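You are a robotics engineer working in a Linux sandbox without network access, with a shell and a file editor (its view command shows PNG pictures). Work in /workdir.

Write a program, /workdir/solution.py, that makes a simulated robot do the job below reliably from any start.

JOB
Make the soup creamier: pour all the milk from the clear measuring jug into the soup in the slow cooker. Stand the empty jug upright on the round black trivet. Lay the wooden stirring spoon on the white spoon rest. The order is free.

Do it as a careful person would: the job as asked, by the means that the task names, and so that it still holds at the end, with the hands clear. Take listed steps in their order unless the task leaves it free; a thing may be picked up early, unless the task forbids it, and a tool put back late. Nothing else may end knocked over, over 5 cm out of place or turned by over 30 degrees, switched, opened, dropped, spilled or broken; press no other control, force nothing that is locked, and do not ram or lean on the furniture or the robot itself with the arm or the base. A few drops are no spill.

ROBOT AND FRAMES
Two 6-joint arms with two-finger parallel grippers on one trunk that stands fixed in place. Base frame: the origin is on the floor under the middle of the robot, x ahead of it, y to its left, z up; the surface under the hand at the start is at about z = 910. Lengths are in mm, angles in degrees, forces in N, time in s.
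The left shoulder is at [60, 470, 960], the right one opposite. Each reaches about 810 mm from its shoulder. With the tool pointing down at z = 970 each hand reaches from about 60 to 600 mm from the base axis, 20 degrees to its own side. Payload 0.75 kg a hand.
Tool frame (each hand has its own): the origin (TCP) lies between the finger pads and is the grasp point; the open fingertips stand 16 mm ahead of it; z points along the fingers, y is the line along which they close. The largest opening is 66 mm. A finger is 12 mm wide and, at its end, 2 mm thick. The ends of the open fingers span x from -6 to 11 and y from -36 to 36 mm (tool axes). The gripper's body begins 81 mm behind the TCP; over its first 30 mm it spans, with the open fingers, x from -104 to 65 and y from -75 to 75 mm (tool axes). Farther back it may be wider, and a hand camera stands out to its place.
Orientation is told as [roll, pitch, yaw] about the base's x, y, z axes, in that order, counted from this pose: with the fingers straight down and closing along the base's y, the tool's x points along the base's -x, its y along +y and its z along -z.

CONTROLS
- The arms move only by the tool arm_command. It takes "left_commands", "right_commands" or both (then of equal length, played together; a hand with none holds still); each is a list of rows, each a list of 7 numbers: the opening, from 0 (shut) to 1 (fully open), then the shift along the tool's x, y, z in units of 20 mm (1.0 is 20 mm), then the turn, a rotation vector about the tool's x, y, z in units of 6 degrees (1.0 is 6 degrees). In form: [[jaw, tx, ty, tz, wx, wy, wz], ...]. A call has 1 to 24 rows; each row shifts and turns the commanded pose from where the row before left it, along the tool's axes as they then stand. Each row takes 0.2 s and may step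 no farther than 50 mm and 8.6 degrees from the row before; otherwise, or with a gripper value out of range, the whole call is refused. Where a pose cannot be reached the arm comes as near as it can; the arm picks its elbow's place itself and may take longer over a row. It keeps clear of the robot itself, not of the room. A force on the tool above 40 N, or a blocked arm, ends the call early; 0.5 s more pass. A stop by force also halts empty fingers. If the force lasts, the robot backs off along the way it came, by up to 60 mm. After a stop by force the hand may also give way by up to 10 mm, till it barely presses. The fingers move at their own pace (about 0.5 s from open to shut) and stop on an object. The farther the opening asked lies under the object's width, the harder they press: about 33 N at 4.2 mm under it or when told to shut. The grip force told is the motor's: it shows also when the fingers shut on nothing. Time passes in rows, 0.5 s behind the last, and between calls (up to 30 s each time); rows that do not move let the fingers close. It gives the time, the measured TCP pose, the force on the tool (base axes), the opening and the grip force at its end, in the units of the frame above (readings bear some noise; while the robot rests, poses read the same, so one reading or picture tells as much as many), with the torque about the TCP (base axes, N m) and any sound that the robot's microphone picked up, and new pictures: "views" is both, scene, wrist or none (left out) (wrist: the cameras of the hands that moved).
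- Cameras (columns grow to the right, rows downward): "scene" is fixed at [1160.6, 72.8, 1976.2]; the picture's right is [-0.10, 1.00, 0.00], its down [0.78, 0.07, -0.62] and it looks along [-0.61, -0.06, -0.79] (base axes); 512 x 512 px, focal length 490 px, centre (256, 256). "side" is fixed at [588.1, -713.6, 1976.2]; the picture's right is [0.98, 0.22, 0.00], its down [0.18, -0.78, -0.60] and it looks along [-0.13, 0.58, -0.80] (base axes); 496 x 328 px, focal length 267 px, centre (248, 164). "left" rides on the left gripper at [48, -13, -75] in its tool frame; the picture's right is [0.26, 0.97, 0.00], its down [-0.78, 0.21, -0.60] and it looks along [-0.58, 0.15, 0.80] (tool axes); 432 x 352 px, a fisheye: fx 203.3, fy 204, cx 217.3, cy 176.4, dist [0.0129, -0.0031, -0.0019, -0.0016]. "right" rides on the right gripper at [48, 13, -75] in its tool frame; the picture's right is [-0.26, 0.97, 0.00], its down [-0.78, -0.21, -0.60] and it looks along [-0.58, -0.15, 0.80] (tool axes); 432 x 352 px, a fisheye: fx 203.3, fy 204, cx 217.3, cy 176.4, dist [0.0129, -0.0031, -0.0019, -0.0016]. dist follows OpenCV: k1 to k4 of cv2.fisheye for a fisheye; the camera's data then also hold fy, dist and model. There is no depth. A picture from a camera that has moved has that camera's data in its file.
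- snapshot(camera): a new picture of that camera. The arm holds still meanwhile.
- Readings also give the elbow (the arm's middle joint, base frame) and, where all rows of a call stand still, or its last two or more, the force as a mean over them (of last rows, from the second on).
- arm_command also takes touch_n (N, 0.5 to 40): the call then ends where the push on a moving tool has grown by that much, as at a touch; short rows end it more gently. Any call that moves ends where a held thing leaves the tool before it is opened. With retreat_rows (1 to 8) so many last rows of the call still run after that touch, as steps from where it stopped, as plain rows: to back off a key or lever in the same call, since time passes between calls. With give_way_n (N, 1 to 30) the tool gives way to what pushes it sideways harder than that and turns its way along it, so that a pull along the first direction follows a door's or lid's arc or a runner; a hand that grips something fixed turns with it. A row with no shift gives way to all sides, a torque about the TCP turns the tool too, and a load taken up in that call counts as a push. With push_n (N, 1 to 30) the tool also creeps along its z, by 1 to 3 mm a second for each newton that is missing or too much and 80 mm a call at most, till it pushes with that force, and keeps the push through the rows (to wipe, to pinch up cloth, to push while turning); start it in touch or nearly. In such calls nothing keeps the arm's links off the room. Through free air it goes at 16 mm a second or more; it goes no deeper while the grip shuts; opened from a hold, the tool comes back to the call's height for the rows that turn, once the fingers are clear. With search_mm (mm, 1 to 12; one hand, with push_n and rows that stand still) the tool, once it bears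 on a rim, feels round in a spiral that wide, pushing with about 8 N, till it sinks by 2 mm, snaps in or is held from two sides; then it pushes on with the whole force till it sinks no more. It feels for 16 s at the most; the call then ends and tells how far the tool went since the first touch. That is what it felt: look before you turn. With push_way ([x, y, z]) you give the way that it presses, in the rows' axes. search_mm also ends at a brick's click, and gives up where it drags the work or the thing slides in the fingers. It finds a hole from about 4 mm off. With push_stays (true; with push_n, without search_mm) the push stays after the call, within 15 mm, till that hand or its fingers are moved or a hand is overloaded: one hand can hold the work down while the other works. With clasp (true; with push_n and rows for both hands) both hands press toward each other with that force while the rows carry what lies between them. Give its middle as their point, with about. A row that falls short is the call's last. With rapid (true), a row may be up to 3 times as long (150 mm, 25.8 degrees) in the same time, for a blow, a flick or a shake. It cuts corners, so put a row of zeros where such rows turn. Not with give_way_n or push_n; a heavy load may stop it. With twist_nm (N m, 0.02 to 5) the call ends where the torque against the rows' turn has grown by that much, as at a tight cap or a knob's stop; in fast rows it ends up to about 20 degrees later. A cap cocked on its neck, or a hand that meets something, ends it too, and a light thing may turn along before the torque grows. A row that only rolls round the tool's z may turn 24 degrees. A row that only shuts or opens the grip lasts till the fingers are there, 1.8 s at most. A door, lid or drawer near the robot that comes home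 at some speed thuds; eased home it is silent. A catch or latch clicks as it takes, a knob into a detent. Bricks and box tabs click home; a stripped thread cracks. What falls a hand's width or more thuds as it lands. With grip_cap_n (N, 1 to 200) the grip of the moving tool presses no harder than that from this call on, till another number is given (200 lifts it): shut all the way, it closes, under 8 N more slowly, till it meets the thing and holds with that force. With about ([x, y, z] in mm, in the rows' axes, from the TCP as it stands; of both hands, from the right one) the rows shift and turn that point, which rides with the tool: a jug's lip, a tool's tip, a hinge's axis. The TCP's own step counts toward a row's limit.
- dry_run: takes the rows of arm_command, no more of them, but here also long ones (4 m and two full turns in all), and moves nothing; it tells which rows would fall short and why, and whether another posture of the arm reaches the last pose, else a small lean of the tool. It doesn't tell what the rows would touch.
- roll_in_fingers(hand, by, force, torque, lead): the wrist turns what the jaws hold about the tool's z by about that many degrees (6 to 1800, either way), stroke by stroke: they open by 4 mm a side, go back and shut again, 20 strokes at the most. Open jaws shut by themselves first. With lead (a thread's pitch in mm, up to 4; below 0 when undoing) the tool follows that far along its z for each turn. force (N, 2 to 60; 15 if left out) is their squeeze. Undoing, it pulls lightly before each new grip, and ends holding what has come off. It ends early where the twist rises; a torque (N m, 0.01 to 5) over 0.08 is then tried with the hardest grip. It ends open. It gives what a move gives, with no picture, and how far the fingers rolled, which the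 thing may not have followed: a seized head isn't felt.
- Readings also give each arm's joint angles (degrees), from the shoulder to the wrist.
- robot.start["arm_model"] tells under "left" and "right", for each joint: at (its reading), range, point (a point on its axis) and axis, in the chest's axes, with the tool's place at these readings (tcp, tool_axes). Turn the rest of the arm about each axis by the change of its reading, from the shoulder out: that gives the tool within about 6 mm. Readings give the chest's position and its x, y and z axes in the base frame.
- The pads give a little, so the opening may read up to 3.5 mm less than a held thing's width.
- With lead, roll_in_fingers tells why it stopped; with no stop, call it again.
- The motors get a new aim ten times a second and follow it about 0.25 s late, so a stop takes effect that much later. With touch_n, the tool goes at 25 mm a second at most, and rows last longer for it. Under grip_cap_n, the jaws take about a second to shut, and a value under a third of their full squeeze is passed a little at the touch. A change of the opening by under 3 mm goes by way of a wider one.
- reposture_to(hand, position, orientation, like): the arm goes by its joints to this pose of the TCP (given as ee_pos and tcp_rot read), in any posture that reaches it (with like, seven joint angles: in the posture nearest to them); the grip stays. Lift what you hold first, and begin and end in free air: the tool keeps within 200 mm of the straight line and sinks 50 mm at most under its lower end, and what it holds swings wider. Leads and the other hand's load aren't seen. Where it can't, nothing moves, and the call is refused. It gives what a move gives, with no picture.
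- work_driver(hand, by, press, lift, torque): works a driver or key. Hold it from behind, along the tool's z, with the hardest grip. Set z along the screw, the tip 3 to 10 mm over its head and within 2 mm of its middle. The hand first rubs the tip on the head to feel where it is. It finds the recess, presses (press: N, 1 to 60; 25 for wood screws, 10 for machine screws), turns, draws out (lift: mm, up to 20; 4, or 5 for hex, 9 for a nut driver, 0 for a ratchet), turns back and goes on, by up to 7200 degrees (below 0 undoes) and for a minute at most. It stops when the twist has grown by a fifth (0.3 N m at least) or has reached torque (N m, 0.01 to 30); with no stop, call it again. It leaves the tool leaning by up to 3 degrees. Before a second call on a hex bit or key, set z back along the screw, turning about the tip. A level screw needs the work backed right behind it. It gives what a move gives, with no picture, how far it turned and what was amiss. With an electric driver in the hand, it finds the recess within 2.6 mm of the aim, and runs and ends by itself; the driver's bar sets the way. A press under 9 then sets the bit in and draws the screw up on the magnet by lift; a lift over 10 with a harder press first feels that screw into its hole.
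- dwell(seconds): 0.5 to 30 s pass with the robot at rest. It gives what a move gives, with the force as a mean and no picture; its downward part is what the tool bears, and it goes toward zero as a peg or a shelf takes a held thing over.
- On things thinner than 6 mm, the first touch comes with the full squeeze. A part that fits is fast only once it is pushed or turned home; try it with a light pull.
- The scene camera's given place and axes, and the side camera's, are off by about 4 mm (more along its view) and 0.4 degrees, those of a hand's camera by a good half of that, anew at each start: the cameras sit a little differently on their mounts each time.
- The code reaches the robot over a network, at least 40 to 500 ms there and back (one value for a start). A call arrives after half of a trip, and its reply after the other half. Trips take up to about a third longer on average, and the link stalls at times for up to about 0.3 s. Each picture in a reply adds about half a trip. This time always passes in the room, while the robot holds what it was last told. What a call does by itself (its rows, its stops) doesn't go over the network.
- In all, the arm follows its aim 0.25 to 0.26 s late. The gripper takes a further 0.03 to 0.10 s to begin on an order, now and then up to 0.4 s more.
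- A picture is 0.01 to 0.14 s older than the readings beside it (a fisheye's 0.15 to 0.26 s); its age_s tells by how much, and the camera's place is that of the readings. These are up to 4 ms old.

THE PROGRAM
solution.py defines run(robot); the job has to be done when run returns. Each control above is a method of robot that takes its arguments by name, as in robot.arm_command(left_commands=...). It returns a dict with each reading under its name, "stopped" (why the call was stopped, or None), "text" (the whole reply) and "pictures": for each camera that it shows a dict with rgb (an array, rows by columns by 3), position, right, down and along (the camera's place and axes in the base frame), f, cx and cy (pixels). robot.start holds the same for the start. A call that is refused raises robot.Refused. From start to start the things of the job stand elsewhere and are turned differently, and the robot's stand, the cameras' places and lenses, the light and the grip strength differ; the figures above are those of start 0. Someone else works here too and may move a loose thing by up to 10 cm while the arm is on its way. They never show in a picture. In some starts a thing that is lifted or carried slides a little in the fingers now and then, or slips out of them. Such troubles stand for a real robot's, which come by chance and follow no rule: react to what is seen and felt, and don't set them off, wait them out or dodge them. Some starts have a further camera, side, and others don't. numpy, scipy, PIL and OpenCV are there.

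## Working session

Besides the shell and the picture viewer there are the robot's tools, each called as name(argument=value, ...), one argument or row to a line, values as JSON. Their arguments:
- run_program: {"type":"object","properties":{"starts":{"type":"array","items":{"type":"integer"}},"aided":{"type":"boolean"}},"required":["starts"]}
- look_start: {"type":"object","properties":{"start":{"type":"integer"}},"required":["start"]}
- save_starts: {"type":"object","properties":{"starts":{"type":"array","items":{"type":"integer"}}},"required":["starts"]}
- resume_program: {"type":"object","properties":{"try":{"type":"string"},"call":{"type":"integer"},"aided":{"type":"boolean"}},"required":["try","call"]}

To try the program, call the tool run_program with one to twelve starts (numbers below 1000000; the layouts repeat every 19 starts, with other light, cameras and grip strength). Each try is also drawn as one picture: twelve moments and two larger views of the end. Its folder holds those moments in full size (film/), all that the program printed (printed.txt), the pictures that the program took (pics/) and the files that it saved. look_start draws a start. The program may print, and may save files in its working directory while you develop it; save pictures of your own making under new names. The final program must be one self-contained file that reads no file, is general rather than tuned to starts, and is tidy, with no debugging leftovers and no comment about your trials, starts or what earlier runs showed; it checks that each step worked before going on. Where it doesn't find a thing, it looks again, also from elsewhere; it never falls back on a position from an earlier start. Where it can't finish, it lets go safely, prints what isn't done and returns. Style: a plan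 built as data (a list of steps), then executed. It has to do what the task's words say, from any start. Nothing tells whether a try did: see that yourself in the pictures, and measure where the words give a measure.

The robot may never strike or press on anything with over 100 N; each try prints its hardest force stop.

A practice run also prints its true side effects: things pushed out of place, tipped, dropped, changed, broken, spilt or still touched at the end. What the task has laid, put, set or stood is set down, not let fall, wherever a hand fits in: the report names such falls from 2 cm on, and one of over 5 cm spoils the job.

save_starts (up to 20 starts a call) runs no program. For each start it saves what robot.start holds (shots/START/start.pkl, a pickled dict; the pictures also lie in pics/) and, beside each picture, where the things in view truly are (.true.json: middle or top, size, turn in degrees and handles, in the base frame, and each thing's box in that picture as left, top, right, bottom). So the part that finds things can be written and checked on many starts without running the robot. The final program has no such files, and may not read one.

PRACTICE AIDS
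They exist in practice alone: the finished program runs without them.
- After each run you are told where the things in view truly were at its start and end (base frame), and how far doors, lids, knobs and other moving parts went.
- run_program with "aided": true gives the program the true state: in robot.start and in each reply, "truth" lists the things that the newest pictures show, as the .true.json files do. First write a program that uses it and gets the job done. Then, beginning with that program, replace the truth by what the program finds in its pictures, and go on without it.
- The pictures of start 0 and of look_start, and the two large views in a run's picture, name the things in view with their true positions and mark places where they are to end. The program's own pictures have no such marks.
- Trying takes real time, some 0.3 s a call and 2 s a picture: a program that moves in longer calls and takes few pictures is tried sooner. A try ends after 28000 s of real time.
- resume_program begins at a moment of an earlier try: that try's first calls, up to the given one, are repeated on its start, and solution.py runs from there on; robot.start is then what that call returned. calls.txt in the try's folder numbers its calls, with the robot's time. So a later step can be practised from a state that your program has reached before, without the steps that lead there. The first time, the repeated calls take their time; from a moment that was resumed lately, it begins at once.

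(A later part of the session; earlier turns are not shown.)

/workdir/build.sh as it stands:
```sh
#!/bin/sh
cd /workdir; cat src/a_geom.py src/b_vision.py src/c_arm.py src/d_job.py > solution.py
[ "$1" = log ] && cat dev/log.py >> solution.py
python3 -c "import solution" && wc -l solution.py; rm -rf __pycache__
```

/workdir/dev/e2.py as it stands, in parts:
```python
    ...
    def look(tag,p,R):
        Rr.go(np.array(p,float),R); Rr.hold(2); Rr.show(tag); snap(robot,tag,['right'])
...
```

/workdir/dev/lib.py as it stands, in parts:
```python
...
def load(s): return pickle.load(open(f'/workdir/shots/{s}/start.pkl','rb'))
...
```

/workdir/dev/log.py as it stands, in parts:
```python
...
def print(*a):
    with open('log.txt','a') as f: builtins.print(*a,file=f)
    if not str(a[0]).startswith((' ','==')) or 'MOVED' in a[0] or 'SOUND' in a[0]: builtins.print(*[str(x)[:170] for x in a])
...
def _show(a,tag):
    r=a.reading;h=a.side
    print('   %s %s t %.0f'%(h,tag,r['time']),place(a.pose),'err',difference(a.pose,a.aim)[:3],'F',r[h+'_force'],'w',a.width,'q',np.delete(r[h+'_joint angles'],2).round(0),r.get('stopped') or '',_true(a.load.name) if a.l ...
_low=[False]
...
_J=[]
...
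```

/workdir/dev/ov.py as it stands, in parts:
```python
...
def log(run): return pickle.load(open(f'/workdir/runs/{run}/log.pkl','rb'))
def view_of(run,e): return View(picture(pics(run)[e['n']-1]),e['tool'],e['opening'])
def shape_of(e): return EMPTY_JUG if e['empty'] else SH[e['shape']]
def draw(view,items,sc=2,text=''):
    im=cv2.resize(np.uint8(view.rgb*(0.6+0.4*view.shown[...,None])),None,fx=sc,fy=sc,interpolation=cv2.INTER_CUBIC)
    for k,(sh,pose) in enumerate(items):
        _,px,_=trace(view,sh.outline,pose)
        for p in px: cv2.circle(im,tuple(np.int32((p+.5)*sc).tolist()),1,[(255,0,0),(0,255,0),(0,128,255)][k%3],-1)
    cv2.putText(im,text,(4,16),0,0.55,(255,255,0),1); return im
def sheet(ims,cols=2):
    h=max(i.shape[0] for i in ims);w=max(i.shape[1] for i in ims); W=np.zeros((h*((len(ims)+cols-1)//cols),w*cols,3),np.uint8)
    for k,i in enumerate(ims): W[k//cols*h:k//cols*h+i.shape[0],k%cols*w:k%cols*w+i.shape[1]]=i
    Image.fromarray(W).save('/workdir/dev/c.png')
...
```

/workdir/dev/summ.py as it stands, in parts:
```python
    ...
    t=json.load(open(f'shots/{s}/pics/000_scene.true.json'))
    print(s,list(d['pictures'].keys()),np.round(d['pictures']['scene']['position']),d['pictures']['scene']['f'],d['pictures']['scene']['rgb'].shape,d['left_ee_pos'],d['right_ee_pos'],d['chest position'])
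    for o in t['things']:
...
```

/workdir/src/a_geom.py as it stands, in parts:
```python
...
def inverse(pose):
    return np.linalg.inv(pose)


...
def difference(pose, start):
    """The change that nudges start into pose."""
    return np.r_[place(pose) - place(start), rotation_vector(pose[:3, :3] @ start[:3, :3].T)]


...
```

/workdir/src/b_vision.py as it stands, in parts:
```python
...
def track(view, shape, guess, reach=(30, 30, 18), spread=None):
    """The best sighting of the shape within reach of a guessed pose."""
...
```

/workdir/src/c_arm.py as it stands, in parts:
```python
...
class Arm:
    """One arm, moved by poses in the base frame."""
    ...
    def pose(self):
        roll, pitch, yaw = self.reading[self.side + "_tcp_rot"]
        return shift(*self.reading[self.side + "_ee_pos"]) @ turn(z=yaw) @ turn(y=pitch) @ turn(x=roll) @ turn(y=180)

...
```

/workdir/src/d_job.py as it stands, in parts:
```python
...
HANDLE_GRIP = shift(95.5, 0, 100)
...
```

```bash
cd /workdir && sed -n '/== pick_up_jug/,/== check_jug/p' runs/015_start13/log.txt | grep -v "lower t" | cut -c1-230
```

```text
== pick_up_jug
   #22 scene search measuring jug [598.8  -3.2 914.4 109.3   0.1  -0.2] merit 0.43 fit 0.43 shown 1.00 col 1.00 true [342.7 195.  983. ] yaw -93.0 tilt 1 z [910.0, 1057.0]
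   #23 side search measuring jug [339.1 195.2 912.6 -93.5  -0.3  -0.1] merit 0.81 fit 0.81 shown 1.00 col 1.00 true [342.7 195.  983. ] yaw -93.0 tilt 1 z [910.0, 1057.0]
   left move t 112 [ 169.9  195.9 1181.5] err [-2.1  0.7 -2.8] F [2.8, 11.5, -12.3] w 66.0 q [ 94. -14.  91. -41. 103.  84.]   
   #24 left spot measuring jug [361.4 178.7 931.  -94.9  -0.2  -2.7] merit 0.87 fit 0.87 shown 0.95 col 1.00 true [342.7 195.  983. ] yaw -93.0 tilt 1 z [910.0, 1057.0]
   left move t 117 [ 243.4   96.  1134.2] err [-4.2  3.4 -2.9] F [-3.8, 15.6, -8.2] w 66.0 q [ 83.   2.  85. -44.  85.  79.]   
   #25 left track measuring jug [362.4 182.5 928.9 -95.4  -0.   -3.2] merit 0.88 fit 0.88 shown 0.95 col 1.00 true [342.7 195.  983. ] yaw -93.0 tilt 1 z [910.0, 1057.0]
   left move t 122 [ 256.7   95.3 1049.7] err [ 1.3 -0.9  1.9] F [1.6, -2.3, 6.4] w 66.0 q [ 90.   8. 114. -82.  79. 120.]   
   #26 left track measuring jug [346.5 173.  926.7 -97.5   0.8  -2.8] merit 0.84 fit 0.84 shown 0.81 col 1.00 true [342.7 195.  983. ] yaw -93.0 tilt 1 z [910.0, 1057.0]
   #27 left track measuring jug [347.5 175.5 925.3 -96.8   1.3  -2.8] merit 0.74 fit 0.74 shown 0.71 col 1.00 true [342.7 195.  983. ] yaw -93.0 tilt 1 z [910.0, 1057.0]
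   #28 left track measuring jug [349.3 179.5 922.8 -96.8   1.6  -3. ] merit 0.54 fit 0.73 shown 0.44 col 1.00 true [342.7 195.  983. ] yaw -93.0 tilt 1 z [910.0, 1057.0]
   left grasped t 136 [ 336.7   76.5 1022.4] err [ 0.   1.7 -1. ] F [-2.9, 12.4, 1.6] w 6.0 q [ 78.  15. 110. -90.  68. 120.]  true [342.7 189.  983. ] yaw -93.0 tilt 1 z [909.0, 1057.0] 
   left move t 138 [ 336.9   74.8 1038.4] err [  0.2  -0.  -25. ] F [0.5, 1.4, -13.3] w 5.9 q [ 78.  14. 107. -87.  68. 115.]  true [341.5 187.  998. ] yaw -92.0 tilt 2 z [922.0, 1073.0] 
   left move t 142 [ 319.6   76.2 1277.5] err [ -1.3  -4.4 -10.2] F [-0.9, 15.0, -15.2] w 5.9 q [ 80.   5.  72. -74.  78.  71.]  true [ 326.2  178.9 1232. ] yaw -95.0 tilt 3 z [1155.0, 1309.0] 
== pour_milk
   left move t 147 [ 352.2  243.1 1272.8] err [-0.5  0.2 -8.2] F [-9.9, -0.2, -13.3] w 4.4 q [ 18. -28. 104.  54.  51. -54.]  true [ 423.   308.2 1242. ] yaw -149.0 tilt 7 z [1158.0, 1327.0] 
   #29 scene search slow cooker [602.1 295.5 917.3  76.5  -0.    0.4] merit 0.81 fit 0.81 shown 1.00 col 1.00 true [ 600.  300. 1055.] yaw 76.0 tilt 0 z [984.0, 1127.0]
   #30 side search slow cooker [596.3 302.9 916.6  76.6  -0.3  -0. ] merit 0.80 fit 0.80 shown 1.00 col 0.93 true [ 600.  300. 1055.] yaw 76.0 tilt 0 z [984.0, 1127.0]
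   left move t 156 [ 500.3  209.5 1349.1] err [ 1.4 -0.1 -8.4] F [-16.1, 6.3, -17.8] w 3.9 q [18.  1. 66. 51. 48. 14.]  true [ 499.8  248.9 1271. ] yaw -129.0 tilt 66 z [1158.0, 1383.0] 
   left move t 168 [ 590.8  301.1 1337. ] err [ 11.6  -4.3 -18.7] F [19.6, -4.6, 11.4] w 3.8 q [ 18.   1.  75.   1.  13. 103.]  true [ 563.4  248.5 1270. ] yaw 75.0 tilt 111 z [1162.0, 1378.0] 
   left move t 172 [ 590.3  301.5 1336.8] err [ 11.1  -3.9 -18.9] F [15.1, -3.5, 6.9] w 3.8 q [ 18.   1.  75.   1.  13. 103.]  true [ 563.4  248.5 1270. ] yaw 75.0 tilt 111 z [1162.0, 1378.0] 
   left move t 181 [ 392.   230.4 1270.8] err [  5.9  -1.9 -10.2] F [14.0, -3.5, 8.6] w 3.4 q [ 18. -20.  97.  56.  51. -56.]  true [ 460.   303.2 1244. ] yaw -149.0 tilt 13 z [1150.0, 1338.0] 
== stand_jug
   #31 scene search trivet [373.3 -32.5 915.7  -5.   -0.1   0.4] merit 0.83 fit 0.83 shown 1.00 col 0.92 true [370. -30. 920.] yaw 90.0 tilt 0 z [911.0, 929.0]
   #32 side search trivet [367.7 -30.4 911.6  -1.   -0.2   0.1] merit 0.69 fit 0.69 shown 1.00 col 0.99 true [370. -30. 920.] yaw 90.0 tilt 0 z [911.0, 929.0]
   right move t 186 [ 284.4 -222.4 1226.4] err [-2.  -3.5 -4.5] F [-6.0, -6.7, -10.0] w 65.7 q [ 38. -22.  88.  16.  78. -25.]   
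   #33 right spot trivet [367.6 -14.1 920.3   0.4   1.7   1.2] merit 0.96 fit 0.96 shown 1.00 col 0.97 true [370. -30. 920.] yaw 90.0 tilt 0 z [911.0, 929.0]
   left move t 194 [ 270.1  -21.7 1112.7] err [-2.3  0.3 -0.3] F [0.4, -1.9, 4.9] w 1.3 q [ 56.   3. 105.  90.  30. -99.]  true [ 370.    15.8 1094. ] yaw 179.0 tilt 14 z [1000.0, 1188.0] 
   #34 right track measuring jug (empty) [ 362.    35.2 1001.  -168.3   12.8    5.8] merit 0.56 fit 0.56 shown 0.89 col 1.00 true [ 374.   18. 1052.] yaw -180.0 tilt 14 z [958.0, 1147.0]
   #34 right spot trivet [367.5 -14.2 920.4   0.8   1.3   1.2] merit 0.83 fit 0.83 shown 1.00 col 0.89 true [370. -30. 920.] yaw 90.0 tilt 0 z [911.0, 929.0]
   left move t 202 [ 273.   -56.3 1056.4] err [ 0.7  1.2 -2.6] F [2.7, -3.2, 6.2] w 1.3 q [  59.   15.  109.  133.   39. -146.]  true [ 381.   -17.8 1039. ] yaw -179.0 tilt 3 z [961.0, 1116.0] 
   #35 right track measuring jug (empty) [ 376.6   -4.6  975.  -171.2    3.1    4.4] merit 0.57 fit 0.57 shown 0.99 col 1.00 true [ 381.   -17.8 1038. ] yaw -179.0 tilt 3 z [961.0, 1116.0]
   #35 right spot trivet [368.1 -14.5 919.4  -1.9   3.8   1.8] merit 0.90 fit 0.90 shown 1.00 col 0.96 true [370. -30. 920.] yaw 90.0 tilt 0 z [911.0, 929.0]
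   left move t 208 [ 262.2  -67.4 1059.2] err [ 2.   0.8 -2.8] F [1.2, -3.7, 5.8] w 1.3 q [  61.   15.  108.  134.   36. -150.]  true [ 371.   -28.8 1045. ] yaw -179.0 tilt 2 z [971.0, 1120.0] 
   #36 right track measuring jug (empty) [370.  -12.  980.  179.6   3.8   1.8] merit 0.63 fit 0.63 shown 0.97 col 1.00 true [ 371.   -28.8 1044. ] yaw -179.0 tilt 2 z [969.0, 1119.0]
   #36 right spot trivet [367.4 -15.1 919.3  -2.    4.1   1.8] merit 0.91 fit 0.91 shown 1.00 col 0.98 true [370. -30. 920.] yaw 90.0 tilt 0 z [911.0, 929.0]
   left released t 224 [ 258.8  -68.4 1013.1] err [-1.4 -0.2 -8.9] F [-0.9, 1.1, -0.5] w 38.3 q [  61.   20.  110.  140.   42. -158.]   
      true [ 371.   -29.8 1002. ] yaw -179.0 tilt 2 z [926.0, 1079.0]
      true [ 372.   -30.8 1001. ] yaw -179.0 tilt 0 z [928.0, 1074.0]
   left move t 228 [ 258.   -26.  1002.1] err [  0.7  -2.7 -19.9] F [7.8, -16.6, -5.7] w 38.3 q [  58.   15.  119.  139.   46. -158.]   
   left move t 234 [ 296.1  468.8 1156.1] err [-4.2 -1.6 -2.2] F [-9.7, -0.6, -12.6] w 65.9 q [  0. -20.  92.   0. 108.  -0.]   
== check_jug
```

View /workdir/runs/015_start13/film.png

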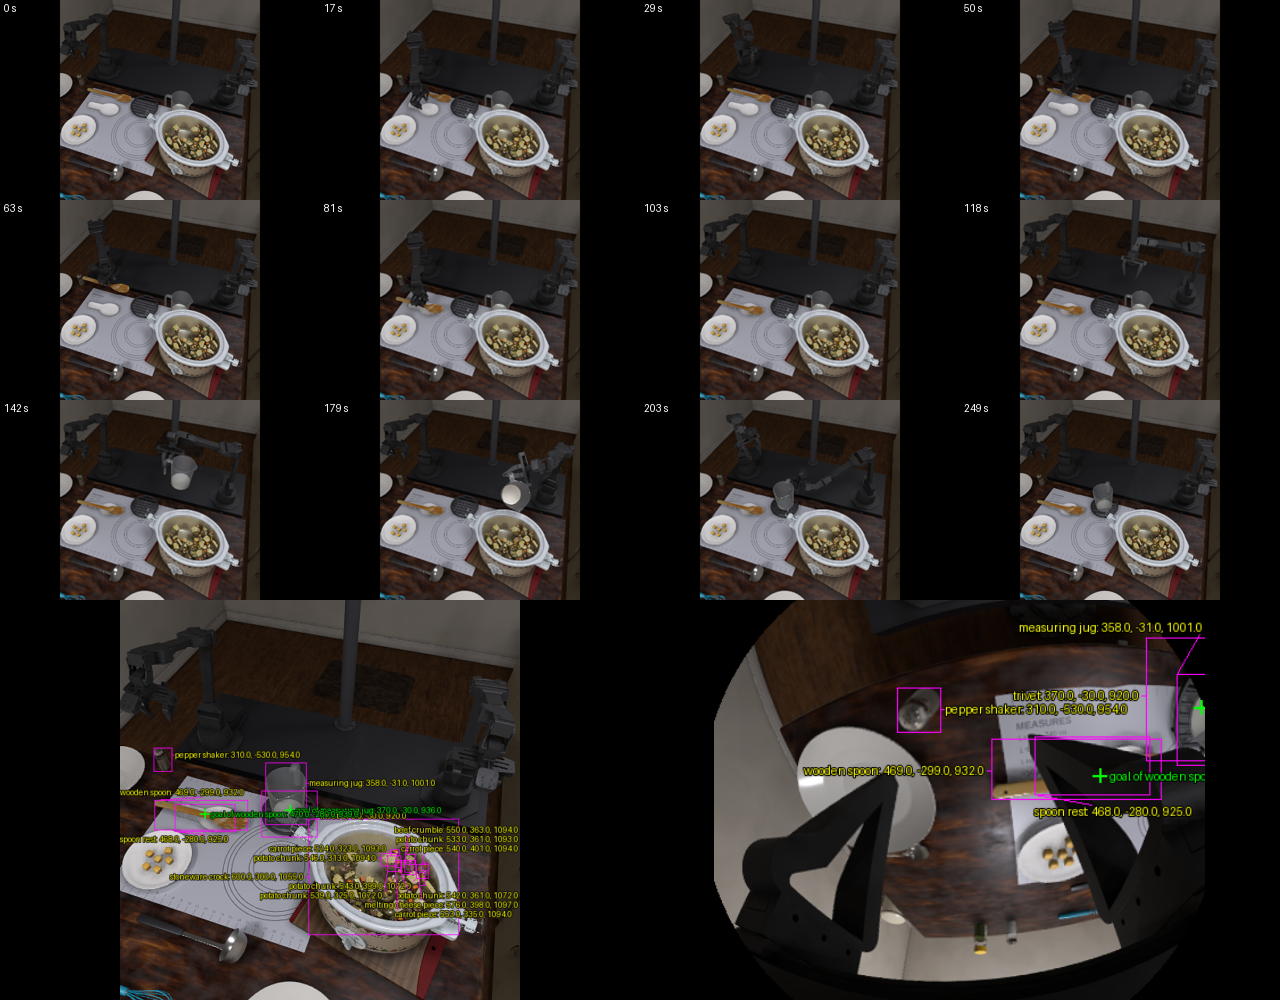

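```bash
cd /workdir && cp dev/log.py dev/log_base.py && cat >> dev/log.py <<'EOF'
_p1=Arm.play; _in=[False]
def _p2(self,poses):
    _p1(self,poses)
    if self.side=='left' and self.load and len(poses)>5 and not _in[0]:
        _in[0]=True
        v=self.look(); guess=self.pose@inverse(self.load.grip)
        s=track(v,_J[0].jug,guess,(21,21,21),(15,15,15,10,10,10))
        print('   INHAND',difference(inverse(self.pose)@s.pose@HANDLE_GRIP,inverse(self.load.grip)@HANDLE_GRIP),'w',self.width)
        _in[0]=False
Arm.play=_p2
EOF
./build.sh log; cp dev/log.py dev/log_inhand.py; cp dev/log_base.py dev/log.py; cat dev/ov.py; grep -n "arm_command" runs/015_start6/calls.txt | sed -n 38,46p | cut -c1-200
```

```text
1148 solution.py
# overlay logged sightings: ov.py run n n n ...
import sys,pickle,glob,json,os; sys.path.insert(0,'/workdir')
import importlib.util
from PIL import Image
src=''.join(open('/workdir/src/'+f).read() for f in('a_geom.py','b_vision.py','c_arm.py','d_job.py')); exec(src)
np.set_printoptions(suppress=True,precision=1,linewidth=200)
SH={s.name:s for s in(FULL_JUG,CROCK,TRIVET,SPOON,REST)}
def pics(run): return [f for f in sorted(glob.glob(f'/workdir/runs/{run}/pics/*.png'),key=lambda f:int(os.path.basename(f).split('_')[0])) if not os.path.basename(f).startswith('000')]
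def picture(f):
    d=json.load(open(f[:-4]+'.json')); d['rgb']=np.array(Image.open(f).convert('RGB')); return d
def log(run): return pickle.load(open(f'/workdir/runs/{run}/log.pkl','rb'))
def view_of(run,e): return View(picture(pics(run)[e['n']-1]),e['tool'],e['opening'])
def shape_of(e): return EMPTY_JUG if e['empty'] else SH[e['shape']]
def draw(view,items,sc=2,text=''):
    im=cv2.resize(np.uint8(view.rgb*(0.6+0.4*view.shown[...,None])),None,fx=sc,fy=sc,interpolation=cv2.INTER_CUBIC)
    for k,(sh,pose) in enumerate(items):
        _,px,_=trace(view,sh.outline,pose)
        for p in px: cv2.circle(im,tuple(np.int32((p+.5)*sc).tolist()),1,[(255,0,0),(0,255,0),(0,128,255)][k%3],-1)
    cv2.putText(im,text,(4,16),0,0.55,(255,255,0),1); return im
def sheet(ims,cols=2):
    h=max(i.shape[0] for i in ims);w=max(i.shape[1] for i in ims); W=np.zeros((h*((len(ims)+cols-1)//cols),w*cols,3),np.uint8)
    for k,i in enumerate(ims): W[k//cols*h:k//cols*h+i.shape[0],k%cols*w:k%cols*w+i.shape[1]]=i
    Image.fromarray(W).save('/workdir/dev/c.png')
if __name__=='__main__':
    run=sys.argv[1]; L=log(run); ims=[]
    for n in map(int,sys.argv[2:]):
        es=[e for e in L if e['n']==n]; ims.append(draw(view_of(run,es[0]),[(shape_of(e),e['pose']) for e in es],text='%d '%n+' '.join('%.2f'%e['merit'] for e in es)))
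    sheet(ims)
51:51 68.2 s arm_command
52:52 71.7 s arm_command
55:55 76.7 s arm_command
56:56 77.6 s arm_command
58:58 82.3 s arm_command
59:59 83.3 s arm_command
61:61 85.8 s arm_command
62:62 86.7 s arm_command
63:63 87.6 s arm_command
```

run_program(
  starts=[13,5],
  aided=true,
)

```text
start 13: the program ran to its end; ended at 310 s after 232 calls; force stops 0; side effects: none; picture: runs/016_start13/film.png
truly, at the start (base frame, mm): measuring jug middle [342.0, 181.0, 983.0], turned -93.0 degrees; stoneware crock middle [600.0, 300.0, 1055.0], turned 76.0 degrees; trivet middle [370.0, -30.0, 920.0], turned 90.0 degrees; wooden spoon middle [349.0, -300.0, 917.0], turned 90.0 degrees; spoon rest middle [468.0, -280.0, 925.0], turned 90.0 degrees; pepper shaker middle [310.0, -530.0, 954.0], turned 130.0 degrees; carrot piece middle [540.0, 401.0, 1094.0], turned 76.0 degrees; potato chunk middle [533.0, 361.0, 1093.0], turned 76.0 degrees; potato chunk middle [543.0, 399.0, 1072.0], turned 76.0 degrees; carrot piece middle [524.0, 323.0, 1093.0], turned 76.0 degrees; potato chunk middle [542.0, 361.0, 1072.0], turned 76.0 degrees; beef crumble middle [550.0, 363.0, 1094.0], turned 76.0 degrees; melting cheese piece middle [576.0, 398.0, 1097.0], turned 76.0 degrees; potato chunk middle [539.0, 325.0, 1072.0], turned 76.0 degrees; carrot piece middle [553.0, 335.0, 1094.0], turned 76.0 degrees; potato chunk middle [547.0, 313.0, 1094.0], turned 76.0 degrees
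truly, at the end (base frame, mm): measuring jug middle [357.0, -31.0, 1001.0], turned -175.0 degrees; stoneware crock middle [600.0, 300.0, 1055.0], turned 76.0 degrees; trivet middle [370.0, -30.0, 920.0], turned 90.0 degrees; wooden spoon middle [470.0, -298.0, 932.0], turned 91.0 degrees; spoon rest middle [469.0, -281.0, 925.0], turned 91.0 degrees; pepper shaker middle [310.0, -530.0, 954.0], turned 130.0 degrees; carrot piece middle [540.0, 401.0, 1094.0], turned 76.0 degrees; potato chunk middle [533.0, 361.0, 1093.0], turned 76.0 degrees; potato chunk middle [543.0, 399.0, 1072.0], turned 76.0 degrees; carrot piece middle [524.0, 323.0, 1093.0], turned 76.0 degrees; potato chunk middle [542.0, 361.0, 1072.0], turned 76.0 degrees; beef crumble middle [550.0, 363.0, 1094.0], turned 76.0 degrees; melting cheese piece middle [576.0, 398.0, 1097.0], turned 76.0 degrees; potato chunk middle [539.0, 325.0, 1072.0], turned 76.0 degrees; carrot piece middle [553.0, 335.0, 1094.0], turned 76.0 degrees; potato chunk middle [547.0, 313.0, 1094.0], turned 76.0 degrees
truly, parts that move: left lid clip turns from 90 (shut) to 16 (open) degrees: 16 at the start, 16 to 16 on the way, 16 at the end
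pick up spoon: the wooden spoon slipped out of the right hand
Done: lay the spoon on the spoon rest.
Done: pour the milk into the soup and stand the jug on the trivet.

start 5: the program ran to its end; ended at 232 s after 192 calls; force stops 0; side effects: none; picture: runs/016_start5/film.png
truly, at the start (base frame, mm): measuring jug middle [337.0, 74.0, 983.0], turned -87.0 degrees; stoneware crock middle [600.0, 200.0, 1055.0], turned 76.0 degrees; trivet middle [370.0, -130.0, 920.0], turned 90.0 degrees; wooden spoon middle [329.0, -405.0, 917.0], turned 80.0 degrees; spoon rest middle [488.0, -404.0, 925.0], turned -95.0 degrees; pepper shaker middle [310.0, -630.0, 954.0], turned 130.0 degrees; carrot piece middle [540.0, 301.0, 1094.0], turned 76.0 degrees; potato chunk middle [543.0, 299.0, 1072.0], turned 76.0 degrees; potato chunk middle [533.0, 261.0, 1093.0], turned 76.0 degrees; potato chunk middle [542.0, 261.0, 1072.0], turned 76.0 degrees; melting cheese piece middle [576.0, 298.0, 1097.0], turned 76.0 degrees; beef crumble middle [550.0, 263.0, 1094.0], turned 76.0 degrees; carrot piece middle [524.0, 223.0, 1093.0], turned 76.0 degrees; potato chunk middle [541.0, 261.0, 1040.0], turned 76.0 degrees; potato chunk middle [603.0, 316.0, 1100.0], turned 76.0 degrees; potato chunk middle [580.0, 288.0, 1071.0], turned 76.0 degrees
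truly, at the end (base frame, mm): measuring jug middle [365.0, -132.0, 1001.0], turned 175.0 degrees; stoneware crock middle [600.0, 200.0, 1055.0], turned 76.0 degrees; trivet middle [370.0, -130.0, 920.0], turned 90.0 degrees; wooden spoon middle [493.0, -391.0, 931.0], turned -96.0 degrees; spoon rest middle [488.0, -404.0, 925.0], turned -96.0 degrees; pepper shaker middle [310.0, -630.0, 954.0], turned 130.0 degrees; carrot piece middle [540.0, 301.0, 1094.0], turned 76.0 degrees; potato chunk middle [543.0, 299.0, 1072.0], turned 76.0 degrees; potato chunk middle [533.0, 261.0, 1093.0], turned 76.0 degrees; potato chunk middle [542.0, 261.0, 1072.0], turned 76.0 degrees; melting cheese piece middle [576.0, 298.0, 1097.0], turned 76.0 degrees; beef crumble middle [550.0, 263.0, 1094.0], turned 76.0 degrees; carrot piece middle [524.0, 223.0, 1093.0], turned 76.0 degrees; potato chunk middle [541.0, 261.0, 1040.0], turned 76.0 degrees; potato chunk middle [603.0, 316.0, 1100.0], turned 76.0 degrees; potato chunk middle [580.0, 288.0, 1071.0], turned 76.0 degrees
truly, parts that move: left lid clip turns from 90 (shut) to 16 (open) degrees: 16 at the start, 16 to 16 on the way, 16 at the end
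Done: lay the spoon on the spoon rest.
Done: pour the milk into the soup and stand the jug on the trivet.
```

```bash
cd /workdir && for s in 13 5; do echo; grep -B2 INHAND runs/016_start$s/log.txt | grep -v "^--" | cut -c1-200 | sed 's/ true.*yaw/ yaw/; s/err.*w / w /; s/measuring jug//' ; done; grep -B4 -A3 slipped runs/016_start13/log.txt | cut -c1-220
```

```text
   left move t 198 [ 336.9   73.8 1037.8]  w -92.0 tilt 3 z [920.0, 1074.0] 
   #42 left track  [346.9 168.7 936.9 -98.9   0.8  -3.8] merit 0.44 fit 0.77 shown 0.34 col 1.00 yaw -92.0 tilt 3 z [921.0, 1075.0]
   INHAND [ 7.4 -2.3 -5.5  2.5 -1.9 -0.8] w 6.1
   left move t 204 [ 319.    75.5 1276.8]  w -95.0 tilt 4 z [1152.0, 1310.0] 
   #43 left track  [ 332.1  170.  1173.   -95.8    0.3   -5.5] merit 0.44 fit 0.76 shown 0.35 col 1.00 yaw -95.0 tilt 4 z [1153.0, 1311.0]
   INHAND [ 8.1 -2.1 -0.2 -0.6 -3.4 -1.3] w 6.1
   left move t 209 [ 352.9  242.6 1273.2]  w -148.0 tilt 9 z [1153.0, 1324.0] 
   #44 left track  [ 426.3  291.6 1168.9 -148.    -3.8    1.4] merit 0.41 fit 0.66 shown 0.37 col 1.00 yaw -149.0 tilt 9 z [1153.0, 1325.0]
   INHAND [ 2.3 -1.3 -2.  -0.3 -3.4 -1.9] w 6.1
   left move t 219 [ 498.6  210.5 1352.4]  w -129.0 tilt 67 z [1163.0, 1381.0] 
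   #47 left track  [ 466.8  182.5 1222.4 -126.7  -48.2   38.5] merit 0.35 fit 0.55 shown 0.38 col 1.00 yaw -129.0 tilt 67 z [1163.0, 1381.0]
   INHAND [ 0.1 -0.6 -1.1 -0.3 -0.9 -2.3] w 6.0
   left move t 232 [ 590.1  302.6 1338.6]  w 75.0 tilt 111 z [1162.0, 1384.0] 
   #48 left track  [ 576.7  180.  1274.6   76.5  -21.2 -134.5] merit 0.39 fit 0.64 shown 0.37 col 1.00 yaw 75.0 tilt 111 z [1162.0, 1385.0]
   INHAND [ 2.2 -0.5 -1.1 -0.5 -1.4 -1.7] w 5.9
   left move t 238 [ 589.5  302.8 1338.6]  w 76.0 tilt 111 z [1162.0, 1384.0] 
   #49 left track  [ 575.6  180.2 1274.6   76.9  -21.2 -135.2] merit 0.40 fit 0.65 shown 0.37 col 1.00 yaw 76.0 tilt 111 z [1162.0, 1384.0]
   INHAND [ 2.3 -0.1 -0.8 -0.4 -0.9 -1.8] w 6.1
   left move t 247 [ 392.6  231.2 1272.4]  w -149.0 tilt 8 z [1154.0, 1323.0] 
   #50 left track  (empty) [ 464.9  283.3 1165.8 -147.6   -1.3    2.9] merit 0.47 fit 0.85 shown 0.33 col 0.99 yaw -149.0 tilt 8 z [1154.0, 1323.0]
   INHAND [ 2.3 -1.   0.4 -0.8 -1.  -2. ] w 5.8
   left move t 261 [ 270.6  -21.9 1115.5]  w -176.0 tilt 7 z [999.0, 1168.0] 
   #54 left track  (empty) [ 361.6  -13.2 1011.  -176.8   -0.6    1.8] merit 0.47 fit 0.86 shown 0.33 col 0.99 yaw -176.0 tilt 7 z [998.0, 1167.0]
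   INHAND [ 1.7 -1.  -0.1 -0.2 -0.5 -2.2] w 5.8
   left move t 269 [ 263.   -47.2 1072.6]  w -174.0 tilt 2 z [973.0, 1124.0] 
   #56 left track  (empty) [ 364.   -35.3  978.  -176.     1.    -3.6] merit 0.44 fit 0.81 shown 0.32 col 0.99 yaw -174.0 tilt 2 z [972.0, 1123.0]
   INHAND [ 1.4 -0.1  0.9 -0.3  0.6 -2.6] w 5.8

   left move t 131 [ 344.7  -15.3 1036.6]  w -86.0 tilt 3 z [922.0, 1076.0] 
   #29 left track  [338.9  73.5 930.6 -87.   -4.4  -2.4] merit 0.47 fit 0.73 shown 0.38 col 1.00 yaw -86.0 tilt 3 z [923.0, 1076.0]
   INHAND [ 0.8  1.5 -0.9  0.7 -0.1 -2. ] w 5.1
   left move t 136 [ 289.4   57.4 1269.5]  w -89.0 tilt 13 z [1150.0, 1319.0] 
   #30 left track  [ 293.7  172.  1158.2  -91.    -0.3   -0.2] merit 0.36 fit 0.47 shown 0.46 col 1.00 yaw -89.0 tilt 13 z [1150.0, 1319.0]
   INHAND [10.4 19.6  9.5  2.6  2.3  1.1] w 4.8
   left move t 143 [ 351.7  175.2 1271.8]  w -158.0 tilt 12 z [1159.0, 1333.0] 
   #31 left track  [ 459.7  216.5 1160.  -160.9    4.2    1.5] merit 0.35 fit 0.45 shown 0.46 col 1.00 yaw -158.0 tilt 12 z [1160.0, 1334.0]
   INHAND [10.6 19.8 12.   2.7  3.3  2.1] w 4.8
   left move t 152 [ 490.9  117.4 1346.3]  w -141.0 tilt 62 z [1151.0, 1384.0] 
   #34 left track  [ 463.2   77.4 1204.7 -146.4  -34.6   49.7] merit 0.36 fit 0.45 shown 0.48 col 1.00 yaw -141.0 tilt 62 z [1152.0, 1385.0]
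   INHAND [ 6.8  5.1 21.2  4.4  3.   0.4] w 4.8
   left move t 164 [ 600.6  193.3 1329.6]  w 69.0 tilt 105 z [1156.0, 1363.0] 
   #35 left track  [ 587.6   65.9 1256.7   54.6  -57.  -115.2] merit 0.33 fit 0.44 shown 0.44 col 0.95 yaw 69.0 tilt 105 z [1157.0, 1363.0]
   INHAND [ 0.9  4.8 27.7 -3.3 -0.2 -1.1] w 4.7
   left move t 169 [ 599.6  193.4 1329.9]  w 69.0 tilt 105 z [1157.0, 1363.0] 
   #36 left track  [ 586.3   66.3 1256.7   55.9  -55.9 -116.5] merit 0.32 fit 0.43 shown 0.44 col 0.95 yaw 69.0 tilt 105 z [1157.0, 1363.0]
   INHAND [ 1.   4.5 27.4 -2.8  0.2 -0.7] w 4.7
   left move t 178 [ 391.5  154.9 1267.1]  w -161.0 tilt 15 z [1161.0, 1340.0] 
   #37 left track  (empty) [ 472.2  187.6 1167.5 -158.7    0.4    1. ] merit 0.33 fit 0.52 shown 0.38 col 0.80 yaw -161.0 tilt 15 z [1161.0, 1340.0]
   INHAND [-1.6 -6.8  3.8  0.5 -1.2  0.5] w 2.0
   left move t 190 [ 292.1 -142.5 1105.7]  w 174.0 tilt 15 z [1002.0, 1181.0] 
   #41 left track  (empty) [ 380.4 -156.1 1027.5  174.9    2.1    0.3] merit 0.33 fit 0.51 shown 0.38 col 0.93 yaw 174.0 tilt 15 z [1002.0, 1180.0]
   INHAND [-24.5  -6.1   6.    3.3   1.    0.8] w 1.3
   left move t 197 [ 271.3 -156.6 1062.9]  w 175.0 tilt 3 z [967.0, 1121.0] 
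   #43 left track  (empty) [ 363.3 -192.4  981.8  178.9   -9.8   -1.3] merit 0.31 fit 0.46 shown 0.40 col 0.91 yaw 175.0 tilt 3 z [966.0, 1120.0]
   INHAND [-16.5  -5.2  19.8  -0.6   1.1   1.4] w 1.3
   right lower t 51 [ 348.8 -265.8  927.4] err [ 2.1 -1.3  0.3] F [-0.6, -2.3, 2.3] w 41.8 q [ 36.   4. 111.  -0.  65. 129.]   
   #13 right track wooden spoon [ 344.7 -305.6  908.2   86.5    3.3    0.1] merit 0.90 fit 0.90 shown 0.81 col 0.84 true [ 349. -300.  917.] yaw 90.0 tilt 3 z [909.0, 925.0]
   right grasped t 55 [ 347.5 -265.6  927.4] err [ 0.8 -1.1  0.3] F [-4.7, -3.6, -0.1] w 22.0 q [ 36.   4. 111.  -0.  65. 129.]  true [ 350. -298.  917.] yaw 90.0 tilt 4 z [909.0, 925.0] 
   right move t 58 [ 347.4 -265.1  983.7] err [0. 0. 0.] F [3.3, 3.5, 6.5] w 0.1 q [ 36.   2. 103.  -0.  77. 129.] stopped in row 9 (right hand): the held thing left the tool; the commanded pose is now the measured one  
pick up spoon: the wooden spoon slipped out of the right hand
== draw_back
   right move t 62 [ 349.6 -262.8 1061.9] err [  0.2   0.7 -11.8] F [0.5, -1.1, -8.5] w 36.2 q [ 36.   2.  88.  -0.  94. 129.]   
   right move t 65 [ 302.5 -470.  1152.1] err [ 2.  -0.1 -6.6] F [2.1, 1.4, -6.6] w 65.9 q [ -0. -18.  91.   0. 109.   0.]   
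```

```bash
cd /workdir && python3 - <<'EOF'
import sys; sys.argv=['x']
exec(open('dev/ov.py').read().split("if __name__")[0])
run='016_start5'; L=log(run); ims=[]
for n in (28,29,30,34,37,41):
    es=[e for e in L if e['n']==n]; v=view_of(run,es[0]); v.shown[:]=1; ims.append(draw(v,[(shape_of(e),e['args'][0]) for e in es],sc=1.3,text='%d'%n))
sheet(ims,3)
EOF
```

```text
(no output)
```

View /workdir/dev/c.png

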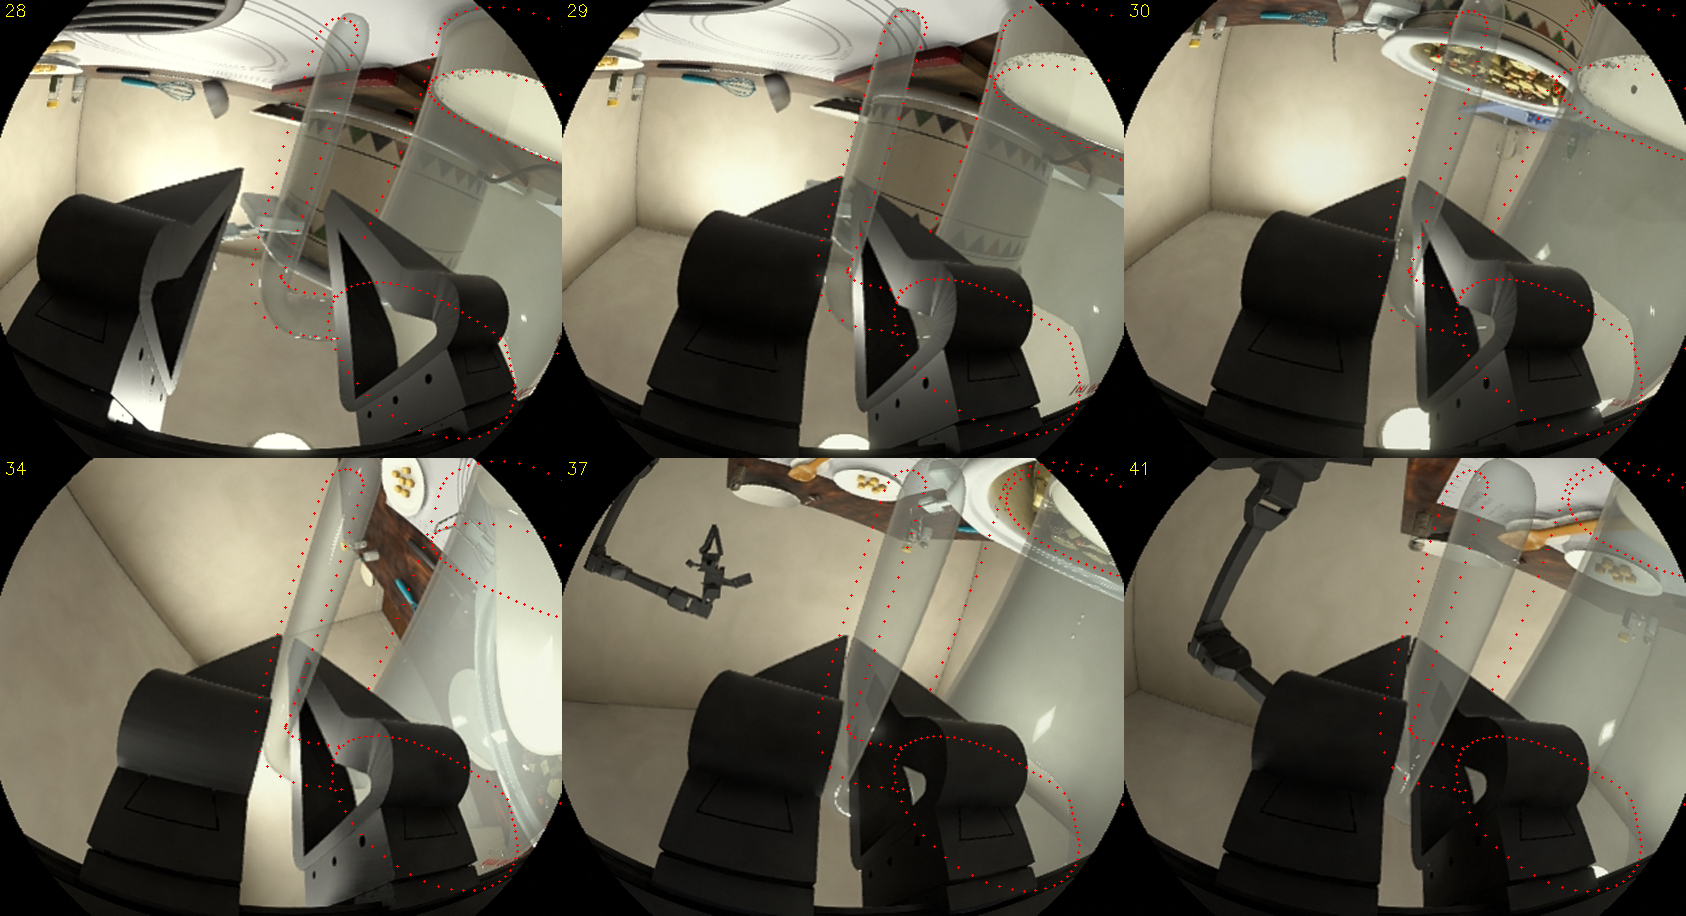

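```bash
cd /workdir && python3 - <<'EOF'
import pickle,glob
no=[]
for i in range(80):
    try: d=pickle.load(open(f'shots/{i}/start.pkl','rb'))
    except Exception as e: print(i,e); continue
    if 'side' not in d['pictures']: no.append(i)
print('no side',no)
s=open('dev/log.py').read()
s=s.replace("""'w',a.width,'q'""","""'tw %.2f'%(np.dot(r[h+'_torque'],a.pose[:3,2])),'gf',r[h+'_gripper_force'],'w',a.width,'q'""")
open('dev/log.py','w').write(s)
EOF
./build.sh log
```

```text
no side []
1138 solution.py
```

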